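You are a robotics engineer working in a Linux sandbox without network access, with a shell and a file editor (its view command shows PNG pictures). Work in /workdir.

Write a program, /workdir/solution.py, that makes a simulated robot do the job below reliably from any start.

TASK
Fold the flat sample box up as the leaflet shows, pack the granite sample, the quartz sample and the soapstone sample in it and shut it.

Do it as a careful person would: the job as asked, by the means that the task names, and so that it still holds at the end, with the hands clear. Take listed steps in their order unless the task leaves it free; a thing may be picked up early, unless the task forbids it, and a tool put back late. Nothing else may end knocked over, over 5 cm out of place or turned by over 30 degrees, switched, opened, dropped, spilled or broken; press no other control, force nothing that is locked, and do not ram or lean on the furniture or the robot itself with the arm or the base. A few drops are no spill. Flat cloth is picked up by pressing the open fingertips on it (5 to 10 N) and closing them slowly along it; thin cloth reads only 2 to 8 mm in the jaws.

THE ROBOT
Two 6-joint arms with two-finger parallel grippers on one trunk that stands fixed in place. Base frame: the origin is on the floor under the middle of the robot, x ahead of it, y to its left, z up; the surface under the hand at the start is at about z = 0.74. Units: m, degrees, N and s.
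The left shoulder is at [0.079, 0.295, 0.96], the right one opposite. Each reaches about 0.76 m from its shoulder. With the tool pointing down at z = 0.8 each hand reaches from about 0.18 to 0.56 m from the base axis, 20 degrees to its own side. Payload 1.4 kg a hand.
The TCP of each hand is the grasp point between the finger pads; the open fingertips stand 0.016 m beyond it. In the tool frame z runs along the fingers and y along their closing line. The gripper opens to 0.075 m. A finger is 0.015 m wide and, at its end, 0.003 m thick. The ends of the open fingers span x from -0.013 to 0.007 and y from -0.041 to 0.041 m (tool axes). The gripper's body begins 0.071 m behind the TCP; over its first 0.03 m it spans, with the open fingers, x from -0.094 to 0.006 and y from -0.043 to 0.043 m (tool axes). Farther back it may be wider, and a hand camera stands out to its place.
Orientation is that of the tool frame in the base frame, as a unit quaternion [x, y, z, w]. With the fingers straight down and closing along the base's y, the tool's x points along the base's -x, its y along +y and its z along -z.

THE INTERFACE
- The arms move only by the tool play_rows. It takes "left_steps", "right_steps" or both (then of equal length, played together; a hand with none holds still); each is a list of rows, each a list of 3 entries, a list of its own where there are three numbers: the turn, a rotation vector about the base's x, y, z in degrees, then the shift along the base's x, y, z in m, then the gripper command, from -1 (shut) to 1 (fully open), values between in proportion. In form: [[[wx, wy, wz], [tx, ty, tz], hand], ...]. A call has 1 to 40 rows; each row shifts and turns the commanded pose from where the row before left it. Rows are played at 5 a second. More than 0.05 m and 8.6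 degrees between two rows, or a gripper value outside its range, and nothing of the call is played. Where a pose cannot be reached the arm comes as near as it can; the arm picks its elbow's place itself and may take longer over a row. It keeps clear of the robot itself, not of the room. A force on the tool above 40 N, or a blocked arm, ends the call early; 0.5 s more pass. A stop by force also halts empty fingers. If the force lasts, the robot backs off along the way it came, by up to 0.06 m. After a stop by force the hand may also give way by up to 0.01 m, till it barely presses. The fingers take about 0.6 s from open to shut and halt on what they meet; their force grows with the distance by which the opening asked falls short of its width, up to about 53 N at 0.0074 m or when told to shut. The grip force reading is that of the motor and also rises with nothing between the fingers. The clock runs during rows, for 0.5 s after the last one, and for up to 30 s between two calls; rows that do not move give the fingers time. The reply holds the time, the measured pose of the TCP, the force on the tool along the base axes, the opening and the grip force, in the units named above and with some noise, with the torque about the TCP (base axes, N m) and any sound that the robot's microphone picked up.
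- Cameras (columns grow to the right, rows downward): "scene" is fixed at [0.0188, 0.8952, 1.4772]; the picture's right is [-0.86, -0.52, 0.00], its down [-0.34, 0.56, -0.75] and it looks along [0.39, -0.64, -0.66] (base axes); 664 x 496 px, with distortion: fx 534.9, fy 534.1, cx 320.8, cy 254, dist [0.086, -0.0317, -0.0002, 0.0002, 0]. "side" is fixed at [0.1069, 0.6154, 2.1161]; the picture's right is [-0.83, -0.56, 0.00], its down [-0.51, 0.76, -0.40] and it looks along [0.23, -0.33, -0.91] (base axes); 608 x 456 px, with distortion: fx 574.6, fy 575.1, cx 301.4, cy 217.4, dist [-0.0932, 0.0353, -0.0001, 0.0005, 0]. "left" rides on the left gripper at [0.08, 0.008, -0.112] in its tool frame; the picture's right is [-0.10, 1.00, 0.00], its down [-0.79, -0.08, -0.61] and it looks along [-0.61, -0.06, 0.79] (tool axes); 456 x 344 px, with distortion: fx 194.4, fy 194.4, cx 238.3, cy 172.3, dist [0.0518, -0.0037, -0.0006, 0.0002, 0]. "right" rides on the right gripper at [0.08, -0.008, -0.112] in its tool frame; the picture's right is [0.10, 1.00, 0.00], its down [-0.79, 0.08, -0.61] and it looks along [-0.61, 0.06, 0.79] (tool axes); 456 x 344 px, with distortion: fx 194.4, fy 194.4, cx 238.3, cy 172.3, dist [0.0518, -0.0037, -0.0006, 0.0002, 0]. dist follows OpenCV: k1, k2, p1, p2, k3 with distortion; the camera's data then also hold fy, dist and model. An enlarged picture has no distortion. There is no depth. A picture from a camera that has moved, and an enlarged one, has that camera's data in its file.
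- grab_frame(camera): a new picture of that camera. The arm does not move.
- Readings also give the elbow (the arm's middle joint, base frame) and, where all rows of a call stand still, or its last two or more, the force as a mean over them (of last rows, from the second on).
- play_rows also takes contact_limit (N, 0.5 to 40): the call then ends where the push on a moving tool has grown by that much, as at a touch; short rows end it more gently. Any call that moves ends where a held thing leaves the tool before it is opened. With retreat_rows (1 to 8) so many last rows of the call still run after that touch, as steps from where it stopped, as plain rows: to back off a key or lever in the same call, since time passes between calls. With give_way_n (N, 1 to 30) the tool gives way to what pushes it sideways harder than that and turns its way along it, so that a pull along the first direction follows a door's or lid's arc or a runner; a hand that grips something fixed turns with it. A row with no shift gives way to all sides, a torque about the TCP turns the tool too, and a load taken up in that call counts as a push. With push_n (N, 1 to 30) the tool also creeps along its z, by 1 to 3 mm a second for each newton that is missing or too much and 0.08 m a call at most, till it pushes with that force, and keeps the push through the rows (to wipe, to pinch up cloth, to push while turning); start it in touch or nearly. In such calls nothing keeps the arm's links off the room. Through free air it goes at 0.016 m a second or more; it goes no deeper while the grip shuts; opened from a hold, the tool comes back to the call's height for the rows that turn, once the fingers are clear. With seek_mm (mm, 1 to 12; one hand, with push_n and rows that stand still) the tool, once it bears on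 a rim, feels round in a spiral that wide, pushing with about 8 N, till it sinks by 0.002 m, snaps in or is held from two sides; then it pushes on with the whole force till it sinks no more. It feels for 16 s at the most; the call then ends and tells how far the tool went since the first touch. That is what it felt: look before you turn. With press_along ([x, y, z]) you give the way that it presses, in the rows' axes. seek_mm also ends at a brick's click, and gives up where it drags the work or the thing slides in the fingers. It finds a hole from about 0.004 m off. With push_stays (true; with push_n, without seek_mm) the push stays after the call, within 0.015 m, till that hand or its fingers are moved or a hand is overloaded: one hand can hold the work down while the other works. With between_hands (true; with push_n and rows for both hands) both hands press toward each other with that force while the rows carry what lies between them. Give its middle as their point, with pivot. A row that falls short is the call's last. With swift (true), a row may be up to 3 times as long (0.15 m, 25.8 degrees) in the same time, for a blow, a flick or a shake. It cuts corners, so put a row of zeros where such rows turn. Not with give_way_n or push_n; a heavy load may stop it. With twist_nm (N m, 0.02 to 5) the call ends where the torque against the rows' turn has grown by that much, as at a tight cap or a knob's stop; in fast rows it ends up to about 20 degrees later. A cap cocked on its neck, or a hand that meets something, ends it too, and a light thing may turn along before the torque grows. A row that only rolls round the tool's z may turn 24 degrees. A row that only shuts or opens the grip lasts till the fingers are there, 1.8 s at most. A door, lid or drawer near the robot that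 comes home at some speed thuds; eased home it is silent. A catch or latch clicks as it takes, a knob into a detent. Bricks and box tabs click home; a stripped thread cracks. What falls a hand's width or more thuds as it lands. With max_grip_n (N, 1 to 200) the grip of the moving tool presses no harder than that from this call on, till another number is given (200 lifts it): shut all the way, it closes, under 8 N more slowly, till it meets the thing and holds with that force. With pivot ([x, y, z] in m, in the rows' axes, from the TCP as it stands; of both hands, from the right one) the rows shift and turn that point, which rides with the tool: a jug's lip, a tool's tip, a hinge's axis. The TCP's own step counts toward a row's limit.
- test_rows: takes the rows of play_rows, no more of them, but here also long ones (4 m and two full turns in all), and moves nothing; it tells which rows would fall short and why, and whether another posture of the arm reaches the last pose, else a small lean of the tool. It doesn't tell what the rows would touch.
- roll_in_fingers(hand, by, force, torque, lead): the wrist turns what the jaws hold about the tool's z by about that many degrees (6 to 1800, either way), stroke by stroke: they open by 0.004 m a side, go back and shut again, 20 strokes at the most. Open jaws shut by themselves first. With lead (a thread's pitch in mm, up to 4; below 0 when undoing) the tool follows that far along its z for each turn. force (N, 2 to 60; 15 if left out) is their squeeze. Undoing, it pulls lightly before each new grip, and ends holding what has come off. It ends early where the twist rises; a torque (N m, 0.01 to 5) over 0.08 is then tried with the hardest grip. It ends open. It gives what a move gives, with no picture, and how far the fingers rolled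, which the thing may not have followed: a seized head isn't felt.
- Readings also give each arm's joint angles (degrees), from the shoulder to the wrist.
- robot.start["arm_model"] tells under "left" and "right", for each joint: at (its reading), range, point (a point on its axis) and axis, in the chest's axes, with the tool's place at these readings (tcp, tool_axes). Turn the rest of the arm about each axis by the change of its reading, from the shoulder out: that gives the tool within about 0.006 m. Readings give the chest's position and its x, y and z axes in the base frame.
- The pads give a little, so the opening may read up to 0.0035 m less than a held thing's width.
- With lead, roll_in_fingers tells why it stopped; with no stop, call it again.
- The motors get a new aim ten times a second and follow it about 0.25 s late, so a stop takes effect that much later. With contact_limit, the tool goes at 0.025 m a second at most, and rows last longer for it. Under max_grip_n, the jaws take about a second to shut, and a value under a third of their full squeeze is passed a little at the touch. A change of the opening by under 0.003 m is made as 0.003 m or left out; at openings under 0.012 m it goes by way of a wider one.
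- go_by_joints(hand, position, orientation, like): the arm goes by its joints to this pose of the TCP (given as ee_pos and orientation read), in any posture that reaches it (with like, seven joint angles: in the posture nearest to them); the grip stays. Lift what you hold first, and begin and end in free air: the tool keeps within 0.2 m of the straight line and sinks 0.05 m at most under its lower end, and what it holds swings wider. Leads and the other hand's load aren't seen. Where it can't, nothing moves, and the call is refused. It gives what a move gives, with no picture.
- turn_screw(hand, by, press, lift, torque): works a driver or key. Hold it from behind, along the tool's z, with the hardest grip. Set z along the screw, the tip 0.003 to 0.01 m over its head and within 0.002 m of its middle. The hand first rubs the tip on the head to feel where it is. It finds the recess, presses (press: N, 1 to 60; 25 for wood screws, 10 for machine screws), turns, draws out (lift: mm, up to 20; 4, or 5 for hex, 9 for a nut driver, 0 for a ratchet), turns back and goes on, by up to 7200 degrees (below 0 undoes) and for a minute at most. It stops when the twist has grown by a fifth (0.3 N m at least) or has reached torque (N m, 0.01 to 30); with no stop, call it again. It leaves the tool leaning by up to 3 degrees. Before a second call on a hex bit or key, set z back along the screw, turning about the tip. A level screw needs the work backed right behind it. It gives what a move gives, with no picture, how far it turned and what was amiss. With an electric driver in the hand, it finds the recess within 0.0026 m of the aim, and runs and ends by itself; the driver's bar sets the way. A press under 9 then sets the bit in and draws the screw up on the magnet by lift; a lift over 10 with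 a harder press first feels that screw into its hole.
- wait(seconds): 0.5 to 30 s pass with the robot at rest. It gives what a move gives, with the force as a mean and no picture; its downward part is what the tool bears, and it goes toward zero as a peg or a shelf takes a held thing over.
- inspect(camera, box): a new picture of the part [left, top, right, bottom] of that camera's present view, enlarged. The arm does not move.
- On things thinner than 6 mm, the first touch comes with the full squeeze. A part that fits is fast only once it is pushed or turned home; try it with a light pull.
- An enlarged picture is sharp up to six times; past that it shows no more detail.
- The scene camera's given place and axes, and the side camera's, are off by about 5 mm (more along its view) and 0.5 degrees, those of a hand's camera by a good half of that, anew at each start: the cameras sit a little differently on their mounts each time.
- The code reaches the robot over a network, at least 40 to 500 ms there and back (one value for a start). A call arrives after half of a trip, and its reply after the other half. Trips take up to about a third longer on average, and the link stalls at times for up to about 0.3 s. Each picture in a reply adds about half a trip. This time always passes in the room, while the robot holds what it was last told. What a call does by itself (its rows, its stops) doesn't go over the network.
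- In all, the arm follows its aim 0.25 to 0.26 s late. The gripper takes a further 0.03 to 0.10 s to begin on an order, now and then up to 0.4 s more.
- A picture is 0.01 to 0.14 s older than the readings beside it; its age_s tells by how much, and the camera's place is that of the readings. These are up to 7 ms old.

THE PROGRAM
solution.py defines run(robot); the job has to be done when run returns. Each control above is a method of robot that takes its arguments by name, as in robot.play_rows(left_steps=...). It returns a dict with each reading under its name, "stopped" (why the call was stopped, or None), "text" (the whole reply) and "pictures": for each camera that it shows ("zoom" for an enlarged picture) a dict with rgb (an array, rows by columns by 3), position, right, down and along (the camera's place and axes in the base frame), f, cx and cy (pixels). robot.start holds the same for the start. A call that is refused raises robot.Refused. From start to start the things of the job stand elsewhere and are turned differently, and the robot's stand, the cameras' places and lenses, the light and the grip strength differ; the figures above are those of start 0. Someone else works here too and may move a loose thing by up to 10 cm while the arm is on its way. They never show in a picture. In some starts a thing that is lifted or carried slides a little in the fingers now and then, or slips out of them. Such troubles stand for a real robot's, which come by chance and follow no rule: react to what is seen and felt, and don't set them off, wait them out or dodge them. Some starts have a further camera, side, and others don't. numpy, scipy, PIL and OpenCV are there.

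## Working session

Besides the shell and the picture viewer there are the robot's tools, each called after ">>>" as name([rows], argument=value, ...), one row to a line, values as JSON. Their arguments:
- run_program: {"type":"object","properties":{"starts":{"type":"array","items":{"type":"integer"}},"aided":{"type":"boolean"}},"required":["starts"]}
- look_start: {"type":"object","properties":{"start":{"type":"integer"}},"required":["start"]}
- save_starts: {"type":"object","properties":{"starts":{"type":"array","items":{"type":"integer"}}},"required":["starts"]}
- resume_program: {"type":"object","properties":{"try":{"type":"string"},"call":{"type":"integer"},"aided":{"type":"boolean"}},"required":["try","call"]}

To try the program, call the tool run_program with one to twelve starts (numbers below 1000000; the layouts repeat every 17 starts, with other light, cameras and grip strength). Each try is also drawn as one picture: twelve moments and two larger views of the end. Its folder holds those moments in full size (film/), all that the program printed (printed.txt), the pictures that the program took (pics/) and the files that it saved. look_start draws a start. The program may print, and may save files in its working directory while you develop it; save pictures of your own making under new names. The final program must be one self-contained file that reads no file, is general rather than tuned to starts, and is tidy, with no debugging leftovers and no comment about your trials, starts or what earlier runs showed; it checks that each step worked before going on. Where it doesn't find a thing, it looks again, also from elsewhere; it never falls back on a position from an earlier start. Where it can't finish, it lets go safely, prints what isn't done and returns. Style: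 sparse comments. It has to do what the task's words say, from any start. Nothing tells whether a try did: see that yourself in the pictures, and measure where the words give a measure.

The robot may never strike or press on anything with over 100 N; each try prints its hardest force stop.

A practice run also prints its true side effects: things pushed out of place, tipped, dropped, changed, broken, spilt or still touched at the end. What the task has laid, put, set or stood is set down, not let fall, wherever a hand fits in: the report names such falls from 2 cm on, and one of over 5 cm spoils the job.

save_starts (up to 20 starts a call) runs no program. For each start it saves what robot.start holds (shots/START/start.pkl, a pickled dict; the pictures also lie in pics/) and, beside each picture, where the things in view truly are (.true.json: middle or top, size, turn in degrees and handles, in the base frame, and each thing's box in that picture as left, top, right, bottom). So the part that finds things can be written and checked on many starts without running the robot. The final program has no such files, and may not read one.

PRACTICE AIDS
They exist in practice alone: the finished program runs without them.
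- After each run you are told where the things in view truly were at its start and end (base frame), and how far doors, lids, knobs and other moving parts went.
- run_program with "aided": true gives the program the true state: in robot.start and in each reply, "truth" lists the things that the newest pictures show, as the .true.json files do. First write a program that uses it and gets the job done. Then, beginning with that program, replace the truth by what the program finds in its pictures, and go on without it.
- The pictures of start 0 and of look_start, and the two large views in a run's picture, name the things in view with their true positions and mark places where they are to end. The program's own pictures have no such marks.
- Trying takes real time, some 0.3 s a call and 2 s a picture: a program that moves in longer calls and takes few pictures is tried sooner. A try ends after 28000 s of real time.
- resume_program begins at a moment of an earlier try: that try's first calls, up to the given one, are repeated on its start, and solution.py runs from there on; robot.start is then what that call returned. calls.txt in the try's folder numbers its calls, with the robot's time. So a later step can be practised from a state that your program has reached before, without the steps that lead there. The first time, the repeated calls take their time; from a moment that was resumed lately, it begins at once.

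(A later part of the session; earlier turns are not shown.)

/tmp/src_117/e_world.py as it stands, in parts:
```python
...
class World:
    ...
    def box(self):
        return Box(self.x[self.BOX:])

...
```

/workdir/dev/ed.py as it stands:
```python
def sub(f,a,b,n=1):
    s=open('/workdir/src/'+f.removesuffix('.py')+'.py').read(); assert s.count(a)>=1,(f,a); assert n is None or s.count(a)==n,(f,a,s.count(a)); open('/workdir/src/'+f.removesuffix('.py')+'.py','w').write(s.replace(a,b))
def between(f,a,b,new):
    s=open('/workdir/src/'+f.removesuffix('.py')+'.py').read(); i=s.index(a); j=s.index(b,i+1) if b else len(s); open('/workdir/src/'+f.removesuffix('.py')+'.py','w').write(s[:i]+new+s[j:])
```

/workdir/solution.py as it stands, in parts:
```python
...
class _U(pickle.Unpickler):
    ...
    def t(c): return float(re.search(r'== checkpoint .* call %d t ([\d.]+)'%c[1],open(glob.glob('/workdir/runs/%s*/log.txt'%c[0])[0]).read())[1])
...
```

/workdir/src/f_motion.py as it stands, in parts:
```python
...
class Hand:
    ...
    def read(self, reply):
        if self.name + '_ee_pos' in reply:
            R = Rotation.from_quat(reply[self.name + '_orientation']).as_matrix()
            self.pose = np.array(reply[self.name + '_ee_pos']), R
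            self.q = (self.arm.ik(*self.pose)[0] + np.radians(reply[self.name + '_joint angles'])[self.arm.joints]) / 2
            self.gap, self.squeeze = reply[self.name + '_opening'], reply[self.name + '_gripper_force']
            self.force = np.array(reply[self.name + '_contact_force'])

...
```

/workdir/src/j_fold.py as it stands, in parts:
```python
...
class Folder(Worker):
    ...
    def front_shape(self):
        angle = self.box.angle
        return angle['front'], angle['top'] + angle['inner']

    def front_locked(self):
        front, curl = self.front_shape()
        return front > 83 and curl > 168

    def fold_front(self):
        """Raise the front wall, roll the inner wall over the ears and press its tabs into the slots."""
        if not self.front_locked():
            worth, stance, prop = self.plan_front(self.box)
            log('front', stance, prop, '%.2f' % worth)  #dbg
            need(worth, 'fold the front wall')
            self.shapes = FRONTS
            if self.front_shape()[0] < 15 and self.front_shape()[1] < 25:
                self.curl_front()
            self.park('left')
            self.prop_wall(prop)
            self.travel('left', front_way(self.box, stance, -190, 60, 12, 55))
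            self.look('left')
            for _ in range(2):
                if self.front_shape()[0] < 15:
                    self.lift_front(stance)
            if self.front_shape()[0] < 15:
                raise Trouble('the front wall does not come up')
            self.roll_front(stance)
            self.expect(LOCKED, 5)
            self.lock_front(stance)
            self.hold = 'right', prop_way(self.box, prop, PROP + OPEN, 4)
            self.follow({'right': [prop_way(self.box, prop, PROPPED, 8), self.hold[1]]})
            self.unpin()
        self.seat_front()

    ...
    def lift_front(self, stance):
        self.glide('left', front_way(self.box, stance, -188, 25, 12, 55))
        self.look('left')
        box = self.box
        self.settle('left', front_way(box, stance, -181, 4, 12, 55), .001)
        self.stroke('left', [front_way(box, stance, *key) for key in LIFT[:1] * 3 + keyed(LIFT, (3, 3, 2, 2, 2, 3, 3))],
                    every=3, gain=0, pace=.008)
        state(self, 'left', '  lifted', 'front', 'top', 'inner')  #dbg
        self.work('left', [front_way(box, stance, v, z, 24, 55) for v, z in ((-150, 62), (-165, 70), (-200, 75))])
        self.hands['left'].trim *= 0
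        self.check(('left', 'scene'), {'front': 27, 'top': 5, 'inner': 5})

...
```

>>> resume_program(try="117_start106691", call=223, aided=true)

```text
start 106691: the program ran to its end; ended at 734 s after 154 calls; force stops 0; side effects: none; picture: runs/131_start106691/film.png
truly, at the start (base frame, m): flat sample box middle [0.44, 0.229, 0.741], turned -119.0 degrees; granite sample middle [0.399, -0.015, 0.764], turned -107.0 degrees; flat sample box inside top [0.442, 0.228, 0.743], turned -119.0 degrees; quartz sample middle [0.374, -0.088, 0.764], turned -112.0 degrees; soapstone sample middle [0.349, -0.162, 0.764], turned -108.0 degrees; flat sample box right front ear middle [0.291, 0.176, 0.741], turned to -0.0 degrees (shut 90.0, open 0.0); flat sample box front wall middle [0.35, 0.279, 0.741], turned to -0.0 degrees (shut 90.0, open 0.0); flat sample box wall top middle [0.328, 0.291, 0.741], turned to -0.0 degrees (shut 90.0, open 0.0); flat sample box inner wall middle [0.307, 0.302, 0.741], turned to 0.0 degrees (shut 90.0, open 0.0); flat sample box right side middle [0.384, 0.126, 0.741], turned to 0.0 degrees (shut 90.0, open 0.0); stone sample board middle [0.374, -0.088, 0.747], turned -109.0 degrees; flat sample box left front ear middle [0.405, 0.383, 0.741], turned to -0.0 degrees (shut 90.0, open 0.0); flat sample box right back ear middle [0.474, 0.077, 0.741], turned to 0.0 degrees (shut 90.0, open 0.0); flat sample box left side middle [0.497, 0.333, 0.741], turned to 0.0 degrees (shut 90.0, open 0.0); flat sample box back wall middle [0.531, 0.18, 0.741], turned to -0.0 degrees (shut 90.0, open 0.0); flat sample box left back ear middle [0.587, 0.284, 0.741], turned to 0.0 degrees (shut 90.0, open 0.0)
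truly, at the end (base frame, m): flat sample box middle [0.379, 0.356, 0.742], turned -179.0 degrees; granite sample middle [0.398, -0.016, 0.764], turned -106.0 degrees; flat sample box inside top [0.379, 0.354, 0.743], turned -179.0 degrees; quartz sample middle [0.374, -0.09, 0.764], turned -111.0 degrees; soapstone sample middle [0.349, -0.163, 0.764], turned -107.0 degrees; flat sample box wall top middle [0.378, 0.435, 0.784], turned to 94.7 degrees (shut 90.0, open 0.0); flat sample box inner wall middle [0.378, 0.431, 0.763], turned to 84.3 degrees (shut 90.0, open 0.0); flat sample box front wall middle [0.378, 0.438, 0.763], turned to 89.4 degrees (shut 90.0, open 0.0); flat sample box right front ear middle [0.309, 0.434, 0.763], turned to 89.5 degrees (shut 90.0, open 0.0); flat sample box left front ear middle [0.448, 0.436, 0.763], turned to 89.5 degrees (shut 90.0, open 0.0); flat sample box right side middle [0.283, 0.355, 0.763], turned to 89.7 degrees (shut 90.0, open 0.0); flat sample box left side middle [0.476, 0.358, 0.763], turned to 89.7 degrees (shut 90.0, open 0.0); flat sample box right back ear middle [0.308, 0.276, 0.763], turned to 88.3 degrees (shut 90.0, open 0.0); flat sample box left back ear middle [0.453, 0.279, 0.763], turned to 88.9 degrees (shut 90.0, open 0.0); flat sample box back wall middle [0.381, 0.253, 0.742], turned to -0.0 degrees (shut 90.0, open 0.0); flat sample box lid middle [0.382, 0.155, 0.742], turned to 0.0 degrees (shut 90.0, open 0.0)
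truly, parts that move: flat sample box right front ear turns from 90 (shut) to 0 (open) degrees: -0 at the start, -0 to 98.4 on the way, 89.5 at the end; flat sample box front wall turns from 90 (shut) to 0 (open) degrees: -0 at the start, -0.1 to 90.9 on the way, 89.4 at the end; flat sample box wall top turns from 90 (shut) to 0 (open) degrees: -0 at the start, -0 to 97.9 on the way, 94.7 at the end; flat sample box inner wall turns from 90 (shut) to 0 (open) degrees: 0 at the start, 0 to 108.1 on the way, 84.3 at the end; flat sample box right side turns from 90 (shut) to 0 (open) degrees: 0 at the start, 0 to 90.2 on the way, 89.7 at the end; flat sample box left front ear turns from 90 (shut) to 0 (open) degrees: -0 at the start, -0 to 98.4 on the way, 89.5 at the end; flat sample box right back ear turns from 90 (shut) to 0 (open) degrees: 0 at the start, 0 to 90.3 on the way, 88.3 at the end; flat sample box left side turns from 90 (shut) to 0 (open) degrees: 0 at the start, 0 to 90.2 on the way, 89.7 at the end
DONE
```

```bash
cd /workdir; ./lg 131 200
```

```text
#### 131_start106691
resumed ('117_start106691', 223) 470.0 470.6
bench [0.371 0.366 -180.000] 0.45 cost 0.26 
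drag left ('left', 0, 0, 1) 2 2 [0.008 -0.001 0.330]
  look #225 le 0.56  [-1 4 0]   OFF right=-6
bench [0.371 0.364 -180.051] 0.45 cost 0.26 stay
front (15, -1) ('right', 0.055, 44, 1) 0.45
crease top left (0, -8, 1) 0.84
   touch [2.7 -1.2 3.0]
     pry 0 true 0.1 gap 59.7 sq 0 inner [-2.3 6.5] outer [57.4 5.1] F [-2 30] box [-2.2]
     pry 0 true 0.3 gap 53.0 sq 13 inner [0.5 6.1] outer [53.5 4.6] F [-2 30] box [-0.2]
     pry 6 true 3.8 gap 52.7 sq 11 inner [1.1 8.0] outer [53.7 11.7] F [9 24] box [-0.2]
     pry 12 true 6.5 gap 52.5 sq 9 inner [0.6 8.2] outer [52.4 16.8] F [8 23] box [-0.2]
     pry 18 true 9.5 gap 52.0 sq 14 inner [0.8 8.5] outer [51.1 21.7] F [9 23] box [-0.2]
     pry 24 true 13.3 gap 51.5 sq 11 inner [0.5 9.0] outer [48.7 27.2] F [10 23] box [-0.2]
     pry 30 true 15.3 gap 51.0 sq 8 inner [0.3 9.4] outer [46.1 31.7] F [10 21] box [-0.2]
     pry 36 true 15.0 gap 46.7 sq 8 inner [3.5 9.8] outer [43.2 34.4] F [9 22] box [-0.2]
     pry 42 true 13.2 gap 42.3 sq 11 inner [5.7 10.1] outer [40.0 34.9] F [9 26] box [-4.2]
  bend top 0->42 #253 tip [-3 -148 22] gap 42.3 sq 11 F [0 -9 26] 13
  curled #254 tip [-4 -150 42] gap 59.7 sq 0 F [1 -1 -2] -0 0 10
  look #259 ri 0.58  [-6 9 -1]   OFF right=-6
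  propped #265 tip [75 42 19] gap 55.3 sq 0 F [1 -1 14] 81 87
  lifted #279 tip [-1 -104 76] gap 54.0 sq 1 F [-1 -6 0] 37 13 25
  look #283 lesc 0.64  [-4 2 -0] 16/14 2/3 3/12 sc 75 74 [10 8 8] OFF inner=-9
   #324 play_rows STOP stopped in row 3 (left hand): the held thing left the tool {}
   #325 play_rows STOP stopped in row 12 (left hand): the held thing left the tool {}
   #326 play_rows STOP stopped in row 10 (left hand): the held thing left the tool {}
  squeezed #332 tip [-5 -77 17] gap 14.5 sq 40 F [1 -1 9] 89 77 92
  squeezed #340 tip [1 -81 8] gap 8.5 sq 52 F [2 1 0] 90 72 108
   #342 play_rows   {'heard': 'click, click'}
   #342 SOUND heard: click, click
  drawn #342 tip [-1 -83 5] gap 9.2 sq 14 F [-1 -2 26] 90 80 100
  look #348 lesc 0.48  [-4 4 -1] 93/89 87/80 92/99 sc 127 126 [90 72 72] 
   landed [1.6 1.9 -2.4]
  look #360 le 0.41 NO [-5 6 -0]   
     seen [0.5 3.0 -2.2]
   landed [1.7 1.5 -1.9]
     seen [0.9 0.4 -1.9]
  seated #372 tip [-1 -72 45] gap 40.0 sq 0 F [-1 -0 32] 90 95 84
  look #377 lesc 0.58  [-4 4 -1] 90/89 87/95 91/84 sc 162 160 [90 90 90] 
== checkpoint 3 fold the front wall (279s) call 377 t 733.7 | front=89 top=95 inner=84 left=90 lfe=90 lbe=89 right=90 rfe=90 rbe=88
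end front=89 top=95 inner=84 left=90 lfe=90 lbe=89 right=90 rfe=90 rbe=88
```

```bash
cd /workdir; python3 - <<'E'
exec(open('/workdir/dev/ed.py').read())
sub('j_fold',"if self.front_shape()[0] < 15 and self.front_shape()[1] < 25:","if self.front_down() and self.front_shape()[1] < 25:")
sub('j_fold',"""                if self.front_shape()[0] < 15:
                    self.lift_front(stance)
            if self.front_shape()[0] < 15:""","""                if self.front_down():
                    self.lift_front(stance)
            if self.front_down():""")
sub('j_fold',"""    def front_locked(self):""","""    def front_down(self):
        return self.box.angle['front'] < 10

    def front_locked(self):""")
sub('j_fold',"{'front': 27, 'top': 5, 'inner': 5}","{'front': 18, 'top': 4, 'inner': 8}")
E
cat build.py; python3 build.py; cat src/k_job.py | grep -v '#dbg'
```

```text
import glob,re,sys
parts=[]
for f in sorted(glob.glob('/workdir/src/*.py')):
    lines=[l for l in open(f).read().split('\n') if not l.rstrip().endswith('#dbg')]
    parts.append('\n'.join(lines).strip('\n'))
open(sys.argv[1] if len(sys.argv)>1 else '/workdir/solution.py','w').write('\n\n\n'.join(parts)+'\n')
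# ---------------------------------------------------------------- the job

LOOKOUTS = (('right', 5, NEAR), ('left', 30, NEAR), ('left', 25, FAR), ('left', -5, FAR), ('left', -30, FAR),
            ('left', -25, NEAR), ('left', -60, NEAR), ('right', 25, FAR), ('right', 50, NEAR))
LID_FOLDS = {'left wing': (86, 95), 'right wing': (86, 95), 'flap': (46, 55)}     # least angle, angle aimed at
ANYWHERE = grid(np.arange(.2, .65, .025), np.arange(-.15, .5, .025), [TABLE]), np.arange(-180, 180, 8)
BENCH = .383, .318, -178
BERTHS = .055, -.055, 0
CARRY = TABLE + .043


class Job(Folder):

    def __init__(self, robot):
        super().__init__(robot)
        for name in SIDE:
            self.world.fit_mount(self.view(name, robot.start['pictures'][name]), self.hands[name].gap)
        self.room, self.stones, self.tours = None, {}, 0

    def tour(self):
        """Pictures of the whole table from both hands and the fixed cameras, a little differently each time."""
        views, offset = [], (0, 9, -9)[self.tours % 3]
        self.tours += 1
        for name, turn, pitch in (*LOOKOUTS, ('right', PARKING['right'] - offset, NEAR)):
            hand, start = self.hands[name], self.hands[name].posture
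            way = np.radians([turn + offset, *pitch, 90, 0]) - start
            steps = [*np.linspace(0, 1, int(abs(way).max() / .08) + 2)[1:], 1, 1, 1, 1]
            if not self.play({name: [(hand.command(start + way * t), OPEN) for t in steps]}, pace=.045, turn=8):
                raise Trouble('the %s hand was stopped on its way' % name)
            if len(views) < len(LOOKOUTS):
                views.append(self.picture(name))
        return views + self.pictures(self.fixed, grid((.2, .8), (-.4, .7), [TABLE]))

    def locate(self, views, *searches):
        """Find the box anew, where it was or else among the places and turns of each search in turn."""
        best = self.world.trial(views, self.shapes) if self.room else (0,)
        for centres, yaws in searches:
            if best[0] < .5:
                p, yaw = find_card(views, self.box, centres, yaws)
                poses = [(p, yaw)] + [(p + .135 * rot(Z, yaw) @ Y, yaw + 180)] * (len(yaws) > 30)
                trials = [self.world.trial(views, self.shapes, self.world.near(views, *pose)) for pose in poses]
                best = max([best, *trials], key=lambda trial: trial[0])
        if not (self.world.accept(views, best, .42) and self.world.update(views)):
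            raise Trouble('the box is not to be found')

    def survey(self):
        first = [] if self.tours else [self.view(name, picture) for name, picture in self.robot.start['pictures'].items()]
        views = first + self.tour()
        for name in {view.name for view in views}:
            own = [view for view in views if view.name == name]
            colour = table_colour(own)
            if colour is None:
                views = [view for view in views if view.name != name]
            else:
                self.tables[name] = colour
                for view in own:
                    view.table = colour
        self.locate(views, ANYWHERE)
        self.room = Room(views, self.box)
        self.find_samples(views)

    def find_samples(self, views):
        places = grid(np.arange(.2, .72, .006), np.arange(-.42, .56, .006), [TABLE + .008])
        found = [s for s in find_stones(views, places[self.room.distance(places, True) > .01], range(0, 180, 10)) if s.score > .47]
        found = [refine_stone(views, stone, .008) or stone for stone in found[:4]]
        unlike = {(name, stone): stone.unlike(name, views) for name in TINTS for stone in found}
        picks = itertools.permutations(found + [None] * (len(TINTS) - len(found)), len(TINTS))
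        best = min(picks, key=lambda pick: sum(unlike.get(pair, 0) for pair in zip(TINTS, pick)))
        self.stones = {name: stone for name, stone in zip(TINTS, best) if stone}

    def recover(self):
        """After a setback: find the box again, and what now stands around it."""
        if self.room is None:
            return
        box, steps = self.box, np.arange(-.13, .131, .02)
        for name in NAMES[1:]:
            self.world.loosen(5 + PANEL[name], np.radians(3))
        for name in SIDE:
            self.park(name)
        views = self.tour()
        self.world.disturb()
        self.locate(views, (box.p + grid(steps, steps, [0]), box.yaw + np.arange(-48, 49, 8)), ANYWHERE)
        if self.front_shape()[0] < 45:
            self.review(views, [*SIDE, *EARS])
        self.room = Room(views, self.box)
        self.find_samples(views)

    # ------------------------------------------------------------ bringing the blank to where both hands can work

    def crowding(self, box, poses, margin=.03):
        """How closely things, or the table's near edge, press on the card at each pose (x, y, yaw)."""
        Q = (box.rim()[RIM_HINGE == 0][::2] - box.p) @ box.R
        c, s = cos(poses[:, 2:]), sin(poses[:, 2:])
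        P = np.stack([poses[:, :1] + c * Q[:, 0] - s * Q[:, 1], poses[:, 1:2] + s * Q[:, 0] + c * Q[:, 1],
                      TABLE + Q[:, 2] + 0 * c], -1)
        return (np.maximum(1 - self.room.distance(P) / margin, 0) ** 3 + np.clip(.15 - P[..., 0], 0, .05)).sum(1)

    def choose_bench(self, room_for, slack, elsewhere):
        """A pose with the lid toward the right hand that gives room for a fold; None if the present one will do."""
        box = self.box
        poses = np.vstack([np.r_[box.p[:2], box.yaw % 360 - 360],
                           grid(np.arange(.335, .42, .012), np.arange(.27, .39, .012), np.arange(-188, -166, 4))])
        costs = self.crowding(box, poses, .02) / 3 + (((poses - BENCH) / (.08, .1, 30)) ** 2).sum(1)
        costs += 2 * elsewhere * (abs(poses - poses[0]) < (.015, .025, 6)).all(1)
        if costs[0] < .6 and room_for(box) > .5:
            return None
        costs[0] -= slack
        best = -9, 0
        for i in np.argsort(costs)[:90]:
            if .65 - costs[i] > best[0]:
                best = max(best, (min(room_for(box.placed(poses[i], poses[i, 2])), .65) - costs[i], i))
        return poses[best[1]] if (abs(poses[best[1]] - poses[0]) > (.007, .007, 2.5)).any() else None

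    def route(self, box, goal):
        """Poses that slide the box to the goal, keeping it off the other things."""
        step = np.array([.02, .02, 5])
        low = np.array([-5, -20, -36])
        shape = np.array([16, 26, 72])
        cells = grid(*[range(n) for n in shape]).astype(int)
        poses = goal + (cells + low) * step
        toll = 1 + 3 * self.crowding(box, poses) + 300 * np.maximum(.31 - poses[:, 0], 0)
        links = []
        for move in grid(*[(-1, 0, 1)] * 3).astype(int)[14:]:
            ends = (cells + move) % (99, 99, shape[2])
            a = np.flatnonzero((ends < shape).all(1))
            b = np.ravel_multi_index(ends[a].T, shape)
            links.append((norm(move * (1, 1, .8)) * (toll[a] + toll[b]), a, b))
        cost, a, b = (np.concatenate(column) for column in zip(*links))
        before = csgraph.dijkstra(csr_matrix((cost, (a, b)), shape=(len(cells),) * 2), False,
                                  np.ravel_multi_index(-low, shape), True)[1]
        here = np.r_[box.p[:2], box.yaw]
        path, i = [here], norm(wrap(poses - here) / step).argmin()
        while before[i] >= 0:
            i = before[i]
            path.append(path[-1] + wrap(poses[i] - path[-1]))
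        path = np.array(path + [path[-1] + wrap(goal - path[-1])] * (len(path) == 1))
        path[1:-1] = (path[:-2] + path[1:-1] + path[2:]) / 3
        return path

    def plan_drag(self, boxes):
        """The grip on a standing side wall that takes the box farthest along its route."""
        best = 0, None, None, 0
        walls = [wall for wall in SIDE if boxes[0].angle[wall] > 65]
        for name, stance in itertools.product(SIDE, itertools.product(walls, (0, .035, -.035), (0, 18, -18), (1, -1))):
            other, count, least = self.parked(OTHER[name]), 0, 1
            for box in boxes:
                worth = self.rate(name, [wall_way(box, stance, .02)], [box], other, .25)
                if worth <= .25:
                    break
                count, least = count + 1, min(least, worth)
            value = count + 2 * least - abs(stance[1]) * 30 - abs(stance[2]) / 15 + 3 * (count == len(boxes))
            if count > 1 and value > best[0]:
                best = value, name, stance, count
        return best[1:]

    def place_box(self, room_for, elsewhere=False):
        for leg in range(10):
            box, bench = self.box, self.choose_bench(room_for, .15 + .1 * leg, elsewhere and not leg)
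            if bench is None:
                return
            boxes = [box.placed(pose, pose[2]) for pose in self.route(box, bench)]
            name, stance, count = self.plan_drag(boxes)
            if name is None:
                return
            self.drag(name, stance, boxes[:count])

    def drag(self, name, stance, boxes):
        self.park(OTHER[name])
        self.travel(name, wall_way(self.box, stance, .035).moved(Z * .05))
        self.look(name, loose=2)
        self.glide(name, wall_way(self.box, stance, .035))
        self.jaws(name, 0, max_grip_n=35)
        if not .0005 < self.hands[name].gap < .006:
            raise Trouble('the wall is not in the fingers')
        self.follow({name: [wall_way(box, stance, 0) for box in boxes[1:] + boxes[-1:]]}, pace=.015, turn=4)
        self.jaws(name, .035, max_grip_n=200)
        asked, here = wall_way(boxes[-1], stance, 0), self.here(name)
        turn = np.degrees(rlog(here.R @ asked.R.T)[2])
        self.world.put(here.p + rot(Z, turn) @ (boxes[-1].p - asked.p), boxes[-1].yaw + turn, .012, 5)
        self.withdraw(name)
        self.look(name, 'scene', 'side')

    def raise_sides(self):
        for name in sorted(SIDE, key=lambda name: -self.plan_crease(self.box, name)[0]):
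            if max(self.box.angle[wall] for wall in SIDE) > 65 and self.plan_crease(self.box, name)[0] < .7:
                self.place_box(lambda box: self.plan_crease(box, name)[0])
            self.crease(name, 76, 85)

    # ------------------------------------------------------------ the samples

    def berth_of(self, stone):
        """The berth in the box that a stone lies in, if any."""
        u, v, _ = (stone.p - self.box.p) @ self.box.R
        straight = abs(wrap(stone.yaw - self.box.yaw, 180)) < 12
        return next((berth for berth in BERTHS if straight and abs(u - berth) < .013 and abs(v) < .03), None)

    def plan_carry(self, name, stone, goals):
        """The best grip and path from a stone to one of the goals, each a list of places to pass."""
        box, options = self.box, []
        for stops in goals:
            places = [np.r_[s.p[:2], s.yaw] for s in [stone, *stops]]
            path = []
            for a, b in zip(places, places[1:]):
                path += list(np.linspace(a, b, int(max(norm(b[:2] - a[:2]) / .02, abs(b[2] - a[2]) / 7)) + 2)[1:])
            path = [Stone(np.r_[x, y, CARRY], yaw) for x, y, yaw in path]
            for stance in itertools.product((1, -1), (0, 10, -10, 20, -20, 28, -28)):
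                ways = [stone_way(stone, stance, .064, up) for up in (0, .06)]
                ways += [stone_way(s, stance, .045) for s in path[3::4] + stops[-1:]]
                options.append((abs(stance[1]) / 70 + len(path) / 200, name, ways, (stance, stops[-1], path)))
        return self.choose(options, [box])

    def plan_berthing(self, stone, berth):
        box, goals = self.box, []
        u, v, _ = (stone.p - box.p) @ box.R
        gates = [(0, .008)] if abs(u) < .1 and abs(v) < .08 else [(0, .17), (0, .008)]
        turn = wrap(box.yaw - stone.yaw, 180)
        for yaw in stone.yaw + turn + np.array([0, -180 * np.sign(turn)]):
            goals.append([Stone(box.at(*gate, THICK), yaw) for gate in gates + [(berth, .008)]])
        return self.plan_carry('left', stone, goals)

    def plan_relay(self, stone, berth):
        """A carry by the right hand on to the flat lid, where the left hand can take the stone."""
        box = self.box
        turns = wrap(box.yaw - stone.yaw + np.array([0, 30, -30, 60, -60]), 180)
        spots = [Stone(box.at(0, v, THICK), stone.yaw + turn) for v in (.21, .24) for turn in turns]
        goals = [[spot] for spot in spots if self.plan_berthing(spot, berth)[0] > .3]
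        return self.plan_carry('right', stone, goals)

    def sight_stone(self, name, sample, reach=.016):
        """Correct a sample's place by the hand's own camera."""
        stone = refine_stone([self.picture(name)], self.stones[sample], reach, 15)
        if stone is None or stone.score < .35:
            raise Trouble('the %s sample is not where it was' % sample)
        self.stones[sample] = stone
        return stone

    def carry(self, sample, name, stance, goal, path):
        hand = self.hands[name]

        def keep(ways, **options):
            self.work(name, ways, **options)
            if not .035 < hand.gap < .048:
                raise Trouble('the %s sample is not in the fingers' % sample)

        self.park(OTHER[name])
        self.travel(name, stone_way(self.stones[sample], stance, .066, .065))
        stone = self.sight_stone(name, sample)
        self.settle(name, stone_way(stone, stance, .066, .035), .0015)
        stone.p[2] = TABLE
        self.glide(name, stone_way(stone, stance, .066), pace=.01)
        stone.p[2] += np.clip((self.here(name).p - stone_way(stone, stance, 0).p)[2] - .003, 0, 1)
        if stone.p[2] > TABLE + .02:
            raise Trouble('the fingers do not get down beside the %s sample' % sample)
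        self.follow({name: [stone_way(stone, stance, .066)] * 2})
        self.jaws(name, 0)
        keep([stone_way(stone, stance, 0, up, -2.3 * min(1, up / .01)) for up in np.linspace(0, CARRY - stone.p[2], 5)[1:]])
        keep([stone_way(s, stance, 0, 0, -2.3) for s in path])
        keep([stone_way(goal, stance, 0, up, -2.3) for up in (.03, .022, .014, .008, .004, 0)], pace=.008)
        keep([stone_way(goal, stance, 0, 0, 4)] * 2)
        self.jaws(name, .05, rows=2)
        self.follow({name: [stone_way(goal, stance, .05)]})
        self.withdraw(name, Z * .07)
        self.stones[sample] = goal
        self.sight_stone(name, sample)

    def in_reach(self, stone, least=.3):
        return any(self.plan_carry(name, stone, [[Stone(stone.p + Z * .03, stone.yaw)]])[0] > least for name in SIDE)

    def plan_draw(self, stone):
        options = []
        for heading in stone.yaw + np.array([0, 180]):
            goals = (Stone(stone.p + rot(Z, heading) @ X * far, stone.yaw) for far in np.arange(.05, .15, .015))
            goal = next((goal for goal in goals if self.in_reach(goal, .65)), None)
            if goal and all(norm(other.p - goal.p) > .06 for other in self.stones.values() if other is not stone):
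                for name, lean in itertools.product(SIDE, (20, 26, 32, 38, 44)):
                    ways = [draw_way(s, (heading, lean), .03, up) for s in (stone, goal) for up in (0, .03)]
                    options.append((lean / 150, name, ways, ((heading, lean), goal.p - stone.p)))
        return self.choose(options, [self.box])

    def draw_near(self, sample):
        """Hook the fingers behind a stone that no hand can grip, and slide it toward the robot."""
        worth, name, plan, _ = self.plan_draw(self.stones[sample])
        need(worth, 'reach the %s sample' % sample)
        stance, shift = plan
        self.park(OTHER[name])
        self.travel(name, draw_way(self.stones[sample], stance, 0, .06))
        stone = self.sight_stone(name, sample)
        self.settle(name, draw_way(stone, stance, 0, .018), .002)
        self.work(name, [draw_way(stone, stance, 0, up) for up in (.01, .004, -.002)] + [draw_way(stone, stance, 0, -.006, 2)] * 2,
                  pace=.006)
        stone.p[2] += (self.here(name).p - draw_way(stone, stance, 0, 0).p)[2]
        self.glide(name, draw_way(stone, stance, 0, .045))
        stone = self.sight_stone(name, sample)
        self.settle(name, draw_way(stone, stance, .03, .012), .002)
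        self.work(name, [draw_way(stone, stance, .03, up, press) for up, press in ((0, 0), (-.012, 0), (-.012, 3))], pace=.006)
        path = [Stone(stone.p + shift * t, stone.yaw) for t in np.linspace(0, 1, 16)]
        self.work(name, [draw_way(s, stance, .03, -.012, 3, 4) for s in path] + [draw_way(path[-1], stance, .033, -.012)], pace=.008)
        self.glide(name, draw_way(path[-1], stance, .033, .03))
        self.glide(name, draw_way(path[-1], stance, 0, .06))
        self.stones[sample] = path[-1]
        self.sight_stone(name, sample, .03)

    def pack(self):
        for sample in TINTS:
            if sample not in self.stones:
                raise Trouble('the %s sample is not to be found' % sample)
        loose = [sample for sample in TINTS if self.berth_of(self.stones[sample]) is None]
        for sample in sorted(loose, key=lambda sample: not self.in_reach(self.stones[sample])):
            if not self.in_reach(self.stones[sample]):
                self.draw_near(sample)
            taken = [self.berth_of(stone) for stone in self.stones.values()]
            berth = next(berth for berth in BERTHS if berth not in taken)
            worth, name, plan, _ = self.plan_berthing(self.stones[sample], berth)
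            if worth < .3:
                value, name, relay, _ = self.plan_relay(self.stones[sample], berth)
                if value > worth:
                    need(value, 'take the %s sample' % sample)
                    self.carry(sample, 'right', *relay)
                    worth, name, plan, _ = self.plan_berthing(self.stones[sample], berth)
            need(worth, 'pack the %s sample' % sample)
            self.carry(sample, 'left', *plan)
            self.look('left', 'scene')
        if any(self.berth_of(stone) is None for stone in self.stones.values()):
            raise Trouble('a sample lies askew in the box')

    def crease_lid(self):
        for name, angles in LID_FOLDS.items():
            self.crease(name, *angles)

    def steps(self):
        """What is to be done, how, and how much room a pose of the box gives for it."""
        def shutting(box):
            horn = self.rate('left', [horn_way(box, 42, 18), horn_way(box, 4, 18)], [box.folded({'back': 48, 'lid': 0})])
            return min(self.plan_sweep(box)[0], horn)

        return [('find the blank', self.survey, None),
                ('raise the side walls', self.raise_sides, None),
                ('fold the ears in', self.fold_ears, lambda box: self.plan_ears(box, EARS)[0]),
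                ('fold the front wall', self.fold_front, lambda box: self.plan_front(box)[0]),
                ('pack the samples', self.pack, lambda box: 1),
                ("fold the lid's wings and flap", self.crease_lid,
                 lambda box: min(self.plan_crease(box, name)[0] for name in LID_FOLDS)),
                ('raise the lid', self.raise_lid, lambda box: min(self.plan_swing(box)[0], shutting(box))),
                ('shut the lid', self.shut_lid, lambda box: min(shutting(box) * 3, 1))]

    def undone(self, step):
        """Whether a setback has undone an earlier step that can still be done again."""
        if self.front_shape()[0] >= 45:
            return False
        if step == self.raise_sides:
            return min(self.box.angle[wall] for wall in SIDE) < 60
        return step == self.fold_ears and bool(self.loose_ears())

    def attempt(self, steps):
        """Do the last of these steps."""
        for again in range(6):
            try:
                if again:
                    self.recover()
                for _, step, room_for in steps:
                    if step == steps[-1][1] or self.undone(step):
                        if room_for:
                            self.place_box(room_for, again == 3)
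                        step()
                return
            except (Trouble, self.robot.Refused) as trouble:
                self.let_go()
                reason = trouble
        raise Trouble(reason)


def run(robot):
    job = Job(robot)
    steps = job.steps()
    for i in range(len(steps)):
        try:
            job.attempt(steps[:i + 1])
        except Trouble as trouble:
            print('Not done: %s (%s).' % (', '.join(what for what, *_ in steps[i:]), trouble))
            return
    print('The samples are packed and the box is shut.')
```

```bash
cd /workdir; cat > dev/lint.py <<'E'
import ast,builtins,re,collections,symtable
s=open('/workdir/solution.py').read(); t=ast.parse(s)
words=collections.Counter(re.findall(r'[A-Za-z_]\w*',re.sub(r'""".*?"""|#.*','',s)))
top=set()
for n in t.body:
    if isinstance(n,(ast.FunctionDef,ast.ClassDef)): top.add(n.name)
    elif isinstance(n,(ast.Import,ast.ImportFrom)): top|={(a.asname or a.name).split('.')[0] for a in n.names}
    else: top|={x.id for x in ast.walk(n) if isinstance(x,ast.Name) and isinstance(x.ctx,ast.Store)}
defs={n.name for n in ast.walk(t) if isinstance(n,ast.FunctionDef)}
print('unused',[n for n in top|defs if words[n]<2 and not n.startswith('__')])
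def walk(tb):
    for y in tb.get_symbols():
        if y.is_global() and y.is_referenced() and y.get_name() not in top and not hasattr(builtins,y.get_name()): print('UNDEFINED',y.get_name(),tb.get_name())
    for c in tb.get_children(): walk(c)
walk(symtable.symtable(s,'s','exec'))
for f in ast.walk(t):
    if isinstance(f,ast.FunctionDef):
        st={x.id for x in ast.walk(f) if isinstance(x,ast.Name) and isinstance(x.ctx,ast.Store)}|{a.arg for a in f.args.args}
        ld={x.id for x in ast.walk(f) if isinstance(x,ast.Name) and isinstance(x.ctx,ast.Load)}
        u=[n for n in st-ld if n not in('_','self')]
        if u: print('local unused',f.name,u)
at=collections.defaultdict(set)
for x in ast.walk(t):
    if isinstance(x,ast.Attribute): at[x.attr].add(type(x.ctx).__name__)
print('attr never read',[a for a,c in at.items() if c=={'Store'}])
L=s.split('\n'); print(len(L),'lines; longest',sorted(map(len,L))[-5:], 'over120',sum(len(l)>120 for l in L),'over130',sum(len(l)>130 for l in L))
E
python3 dev/lint.py; cat src/a_geom.py src/b_arm.py src/c_card.py | grep -v '#dbg'
```

```text
unused ['DOWN', 'run']
local unused pack ['name']
attr never read []
2314 lines; longest [131, 131, 133, 135, 139] over120 35 over130 8
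"""Fold the flat sample box, pack the three stone samples and shut it."""
import copy
import itertools
import re
from functools import partial

import cv2
import numpy as np
from scipy import ndimage
from scipy.sparse import csgraph, csr_matrix
from scipy.spatial.distance import cdist
from scipy.spatial.transform import Rotation

X, Y, Z = np.eye(3)
TABLE = 0.74
SIDE = {'left': -1, 'right': 1}
OTHER = {'left': 'right', 'right': 'left'}


class Trouble(Exception):
    pass


def unit(v):
    v = np.asarray(v, float)
    return v / np.linalg.norm(v, axis=-1, keepdims=True)


def norm(v):
    return np.linalg.norm(v, axis=-1)


def sin(deg):
    return np.sin(np.radians(deg))


def cos(deg):
    return np.cos(np.radians(deg))


def wrap(deg, period=360):
    return (deg + period / 2) % period - period / 2


def rexp(v):
    x, y, z = v
    a = max(np.sqrt(x * x + y * y + z * z), 1e-9)
    K = np.array([[0, -z, y], [z, 0, -x], [-y, x, 0]]) / a
    return np.eye(3) + np.sin(a) * K + (1 - np.cos(a)) * K @ K


def rlog(R):
    return Rotation.from_matrix(R).as_rotvec()


def rot(axis, deg):
    return rexp(unit(axis) * np.radians(deg))


def frame(z, y):
    z = unit(z)
    y = unit(y - z * (y @ z))
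    return np.c_[np.cross(y, z), y, z]


def grid(*axes):
    return np.array(list(itertools.product(*axes)), float)


def inside(poly, P):
    a, b = poly, np.roll(poly, -1, 0)
    x, y = P[:, :1], P[:, 1:2]
    cut = a[:, 0] + (b[:, 0] - a[:, 0]) * (y - a[:, 1]) / (b[:, 1] - a[:, 1] + 1e-12)
    return (((a[:, 1] > y) != (b[:, 1] > y)) & (x < cut)).sum(1) % 2 == 1


DOWN = frame(-Z, Y)


# ---------------------------------------------------------------- arm model

SERVO = np.array([80., 80., 80., 10., 10., 10.])                # N m / rad
GEAR = np.radians([.12, .12, .12, .5, .5, .5])                  # rad / N m, unseen by the motors
PLAY = np.radians([.2, .04, .02, .05, .1, .05])
FRICTION = np.radians([.25, .78, .55, .43, .42, .41])
TIP = 0.016


def hand_blocks(opening):
    """Convex blocks of the gripper in the tool frame, eight corners each."""
    def block(*levels):
        return np.vstack([grid(xs, ys, [z]) for z, xs, ys in levels]) / 1000
    g = opening * 500
    blocks = []
    for s in (1, -1):
        end = (16, (-7, 7), (s * g, s * (g + 3)))
        waist = (-12, (-30, 7), (s * g, s * (g + 7)))
        root = (-58, (-80, 7), (s * g, s * (g + 23)))
        rack = [(z, (-95, 7), (s * (g - 42), s * (g + 24))) for z in (-58, -72)]
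        blocks += [block(end, waist), block(waist, root), block(*rack)]
    blocks.append(block(*[(z, (-94, 7), (-48, 48)) for z in (-71, -90)]))
    blocks.append(block(*[(z, (-74, -14), (-30, 30)) for z in (-90, -195)]))
    blocks.append(block((-102, (-14, 90), (-22, 22)), (-142, (-14, 112), (-22, 22))))
    return blocks


def finger_distance(Q, opening):
    """Rough distance of points in the tool frame from the fingers."""
    x, y, z = Q.T
    width, thickness = (np.interp(z, (-.058, -.012, TIP), size) for size in ((.08, .03, .007), (.023, .007, .003)))
    y = abs(y) - opening / 2
    return np.max([z - TIP, -.06 - z, x - .007, .7 * (-x - width), y - thickness, -y], 0)


def cloud(blocks, spacing=.03):
    points = []
    for b in blocks:
        sizes = [norm(b[4] - b[0]), norm(b[6] - b[4]), norm(b[5] - b[4])]
        w = grid(*[np.linspace(0, 1, int(s / spacing) + 2) for s in sizes])
        w = w[((w == 0) | (w == 1)).any(1)]
        points.append(np.where(grid(*[(0, 1)] * 3)[None], w[:, None], 1 - w[:, None]).prod(2) @ b)
    return np.vstack(points)


SHUT_CLOUD = cloud(hand_blocks(0))
CLOUD_SPREAD = (cloud(hand_blocks(.05)) - SHUT_CLOUD) / .05


class Arm:
    """Base turn, three pitch joints, wrist yaw and roll."""
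    HOME = np.radians([0, 0, 90, 0, 90, 0])

    def __init__(self, start, hand):
        model = start['arm_model'][hand]
        self.joints = [i for i, a in enumerate(model['axis']) if norm(a) > .5]
        chest, origin = np.array(start['chest axes']).T, np.array(start['chest position'])
        self.limits = np.radians(model['range'])[self.joints]
        self.zero = np.radians(model['at'])[self.joints]
        self.points = np.array(model['point'])[self.joints] @ chest.T + origin
        self.axes = unit(np.array(model['axis'])[self.joints]) @ chest.T
        self.p0, self.R0 = chest @ model['tcp'] + origin, chest @ np.array(model['tool_axes']).T
        p, R, P, A = self.chain(self.HOME)
        p[1] = P[:, 1] = P[0, 1]
        self.zero, self.p0, self.R0, self.points, self.axes = self.HOME, p, np.round(R), P, np.round(A)
        self.wrist = self.R0.T @ (np.array([P[4, 0], P[0, 1], P[3, 2]]) - p)
        fore = P[3] - P[2]
        self.lengths = P[2, 2] - P[1, 2], norm(fore), P[4, 0] - P[3, 0]
        self.kink = np.arctan2(fore[2], fore[0])

    def chain(self, q):
        R, t, P, A = np.eye(3), np.zeros(3), [], []
        for p, a, d in zip(self.points, self.axes, q - self.zero):
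            P.append(R @ p + t)
            A.append(R @ a)
            Q = rexp(a * d)
            t, R = R @ (p - Q @ p) + t, R @ Q
        return R @ self.p0 + t, R @ self.R0, np.array(P), np.array(A)

    def fk(self, q):
        return self.chain(q)[:2]

    def ik(self, p, R):
        """Joint angles and the margin (degrees) to the nearest limit, negative when out of reach."""
        l1, l2, l3 = self.lengths
        W, z = p + R @ self.wrist, R[:, 2]
        d = W - self.points[0]
        r = unit([d[0], d[1], 0])
        yaw = np.arcsin(np.clip(z[1] * r[0] - z[0] * r[1], -1, 1))
        pitch = (np.arctan2(-z[2], z @ r) + np.pi / 2) % (2 * np.pi) - np.pi / 2
        a = d @ r - (self.points[1, 0] - self.points[0, 0]) - l3 * np.cos(pitch)
        b = W[2] - self.points[1, 2] + l3 * np.sin(pitch)
        c = (a * a + b * b - l1 * l1 - l2 * l2) / (2 * l1 * l2)
        elbow = np.arccos(np.clip(c, -1, 1))
        q2 = np.arctan2(a, b) - np.arctan2(l2 * np.sin(elbow), l1 + l2 * np.cos(elbow))
        q3 = elbow + self.kink
        n = r * np.sin(pitch) + Z * np.cos(pitch)
        roll = np.arctan2(n @ R[:, 1], -n @ R[:, 0])
        q = np.array([np.arctan2(r[1], r[0]) * self.axes[0, 2], q2, q3, pitch - q2 - q3 + np.pi / 2,
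                      np.pi / 2 + yaw * self.axes[4, 2], roll * self.axes[5, 0]])
        return q, self.margin(q) if c < 1 else min(self.margin(q), 100 * (.92 - c))

    def margin(self, q):
        return np.degrees(min((q - self.limits[:, 0]).min(), (self.limits[:, 1] - q).min(), (q[2] - self.kink - .25) / 2))

    def torque(self, q, pushes):
        """Joint torques for forces that the tool puts on the world, each at a point of the tool."""
        p, R, P, A = self.chain(q)
        return sum(((np.cross(p + R @ at - P, force) * A).sum(1) for at, force in pushes), np.zeros(6))

    def sag(self, q):
        p, R, P, A = self.chain(q)
        W = p + R @ self.wrist
        centres = np.array([P[0], (P[1] + P[2]) / 2, (P[2] + P[3]) / 2, (P[3] + P[4]) / 2, W, W + R @ [.01, 0, .07]])
        weights = np.array([0, 6, 10, 4.5, 4, 7.5])
        moments = np.cumsum((centres * weights[:, None])[::-1], 0)[::-1] - P * np.cumsum(weights[::-1])[::-1, None]
        return GEAR * (moments[:, 0] * A[:, 1] - moments[:, 1] * A[:, 0])

    def link_blocks(self, q):
        p, R, P, A = self.chain(q)
        W = p + R @ self.wrist
        blocks = []
        for a, b, across, r in ((P[1], P[2], A[1], .045), (P[2], P[3], A[1], .042), (P[3], P[4], A[1], .036),
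                                (W, W + A[4] * .09, A[1], .034)):
            e = frame(b - a, across)
            blocks.append(np.vstack([c + grid((-r, r), (-r, r), [0]) @ e.T for c in (a, b)]))
        return blocks

    def link_balls(self, q):
        p, R, P, A = self.chain(q)
        W, base = p + R @ self.wrist, np.r_[P[0, :2], .9]
        links = ((base, P[1], .06, 2), (P[1], P[2], .05, 6), (P[2], P[3], .045, 6), (P[3], P[4], .04, 3),
                 (W, W + A[4] * .07, .038, 3))
        return (np.vstack([np.linspace(a, b, n) for a, b, _, n in links]),
                np.concatenate([np.full(n, r) for _, _, r, n in links]))
# ---------------------------------------------------------------- the blank
# Box frame: u to the right, v toward the lid, origin under the middle of the floor panel.

THICK = 0.003


def cut_pattern():
    def both(half):
        return half + [(-u, v) for u, v in half[::-1]]
    panels = {
        'floor': ('', (0, 0), (1, 0), both([(96.2, -81.5), (96.2, 81.5)])),
        'front': ('floor', (0, -81.5), (-1, 0), both([(97.7, -125.3), (97.7, -87), (96.2, -81.5)])),
        'top': ('front', (0, -125.3), (-1, 0), both([(93.5, -131.3), (93.5, -125.3)])),
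        'inner': ('top', (0, -131.3), (-1, 0),
                  both([(35.5, -173), (38.6, -176), (68.2, -176), (71.3, -173), (90.3, -173), (93.5, -131.3)])),
        'back': ('floor', (0, 81.5), (1, 0), both([(96.2, 81.5), (96.2, 125)])),
        'lid': ('back', (0, 125), (1, 0), both([(92.4, 125), (92.4, 277)])),
        'flap': ('lid', (0, 277), (1, 0), both([(87.3, 277), (75, 311)]))}
    for name, s in SIDE.items():
        for part, parent, pivot, axis, outline in (
                ('', 'floor', (96.2, 0), (0, -s), [(96.2, -78.6), (139, -78.6), (139, 78.6), (96.2, 78.6)]),
                (' front ear', name, (118.5, -78.6), (-1, 0),
                 [(100, -134.3), (127, -134.3), (137, -115), (137, -78.6), (100, -78.6)]),
                (' back ear', name, (118.5, 78.6), (1, 0),
                 [(99.8, 78.6), (137, 78.6), (137, 108), (127, 127.7), (99.8, 127.7)]),
                (' wing', 'lid', (92.4, 205), (0, -s),
                 [(92.4, 130.8), (99.5, 132.3), (105, 135.9), (112, 143.3), (119.4, 154.5), (126.4, 168),
                  (126.4, 256), (92.4, 270)])):
            panels[name + part] = parent, (s * pivot[0], pivot[1]), axis, [(s * u, v) for u, v in outline][::s]
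    names = list(panels)
    parent, pivot, axis, outline = zip(*panels.values())
    return (names, [names.index(p) if p else -1 for p in parent], np.c_[np.array(pivot) / 1000, np.zeros(len(names))],
            np.c_[np.array(axis), np.zeros(len(names))], [np.array(o) / 1000 for o in outline])


NAMES, PARENT, PIVOT, AXIS, OUTLINE = cut_pattern()
PANEL = {name: i for i, name in enumerate(NAMES)}
EARS = [name for name in NAMES if 'ear' in name]
SLOTS = [np.array([(s * 34.5, -78), (s * 34.5, -73), (s * 71.7, -73), (s * 71.7, -78)][::s]) / 1000 for s in (1, -1)]
LOW, HIGH = (np.array([np.r_[end(o, 0), 0] for o in OUTLINE]) for end in (np.min, np.max))
CARRIED_BY = np.eye(len(NAMES))
for _i in range(1, len(NAMES)):
    CARRIED_BY[_i] += CARRIED_BY[PARENT[_i]]


def rim_pieces(length=.011):
    """Short pieces of all panel borders: panel, middle, outward normal, half length, hinge (0 for a cut edge)."""
    pieces = []
    for i, outline in enumerate(OUTLINE):
        for poly in [outline] + (SLOTS if i == 0 else []):
            for a, b in zip(poly, np.roll(poly, -1, 0)):
                span = norm(b - a)
                n, t = round(span / length), (b - a) / span
                for k in range(n):
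                    p, out = a + (b - a) * (k + .5) / n, np.array([t[1], -t[0]])
                    mates = [max(i, j) for j in range(len(NAMES)) if (PARENT[j] == i or PARENT[i] == j)
                             and inside(OUTLINE[j], (p + out * .0005)[None])[0]]
                    pieces.append((i, np.r_[p, 0], np.r_[out, 0], .4 * span / n, max(mates, default=0)))
    return [np.array(column) for column in zip(*pieces)]


def face_points(spacing=.028, inset=.005):
    """Points spread over the panels: panel and place."""
    points = []
    for i, outline in enumerate(OUTLINE):
        spans = zip(LOW[i, :2] + inset, HIGH[i, :2] - inset)
        P = grid(*[np.linspace(a, b, round((b - a) / spacing) + 1) for a, b in spans], [0])
        points += [(i, p) for p in P[inside(outline, P)]]
    return [np.array(column) for column in zip(*points)]


RIM_PANEL, RIM_POINT, RIM_NORMAL, RIM_HALF, RIM_HINGE = rim_pieces()
FACE_PANEL, FACE_POINT = face_points()


class Box:
    """The card in one state: position (3), tilt (2), yaw and the fold angles, in radians."""

    def __init__(self, state):
        self.state = np.array(state)
        self.p, self.yaw = self.state[:3], np.degrees(state[5])
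        self.R = rexp([state[3], state[4], 0]) @ rexp(Z * state[5])
        self.u, self.v, self.up = self.R.T
        self.angle = dict(zip(NAMES[1:], np.degrees(state[6:])))
        Rs, ts = [self.R], [self.p + self.up * THICK / 2]
        for i in range(1, len(NAMES)):
            R, Q = Rs[PARENT[i]], rexp(AXIS[i] * state[5 + i])
            Rs.append(R @ Q)
            ts.append(ts[PARENT[i]] + R @ (PIVOT[i] - Q @ PIVOT[i]))
        self.Rs, self.ts = np.array(Rs), np.array(ts)
        self.pivots = np.einsum('nij,nj->ni', self.Rs, PIVOT) + self.ts
        self.axes = np.einsum('nij,nj->ni', self.Rs, AXIS)

    def at(self, u, v, z=0.):
        return self.p + self.R @ [u, v, z]

    def on(self, name, u, v, z=0.):
        """A point of the flat pattern as its panel now stands."""
        return self.Rs[PANEL[name]] @ [u, v, z] + self.ts[PANEL[name]]

    def hinge(self, name):
        """Middle and axis of a crease, and the way its panel points when flat."""
        i = PANEL[name]
        return self.pivots[i], self.axes[i], np.cross(self.Rs[PARENT[i]][:, 2], self.axes[i])

    def folded(self, angles):
        state = self.state.copy()
        for name, deg in angles.items():
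            state[5 + PANEL[name]] = np.radians(deg)
        return Box(state)

    def placed(self, p, yaw):
        return Box(np.r_[p[:2], self.state[2:5], np.radians(yaw), self.state[6:]])

    def faces(self):
        return np.einsum('nij,nj->ni', self.Rs[FACE_PANEL], FACE_POINT) + self.ts[FACE_PANEL]

    def rim(self):
        return np.einsum('nij,nj->ni', self.Rs[RIM_PANEL], RIM_POINT) + self.ts[RIM_PANEL]

    def depth(self, eye, rays):
        """Distance along unit rays to the first panel that they meet."""
        nearest = np.full(len(rays), np.inf)
        for R, t, outline in zip(self.Rs, self.ts, OUTLINE):
            e, d = (eye - t) @ R, rays @ R
            s = (np.sign(e[2]) * THICK / 2 - e[2]) / (d[:, 2] + 1e-12)
            flat = e[:2] + d[:, :2] * s[:, None]
            k = np.flatnonzero((s > 0) & (s < nearest) & (flat > outline.min(0)).all(1) & (flat < outline.max(0)).all(1))
            k = k[inside(outline, flat[k])]
            nearest[k] = s[k]
        return nearest

    def distance(self, P):
        """Distances from the points to the card."""
        Q = (P - self.ts[:, None]) @ self.Rs
        beside = np.maximum(np.maximum(LOW[:, None] - Q, Q - HIGH[:, None]), 0)
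        return np.sqrt((beside ** 2).sum(2).min(0)) - THICK / 2
```

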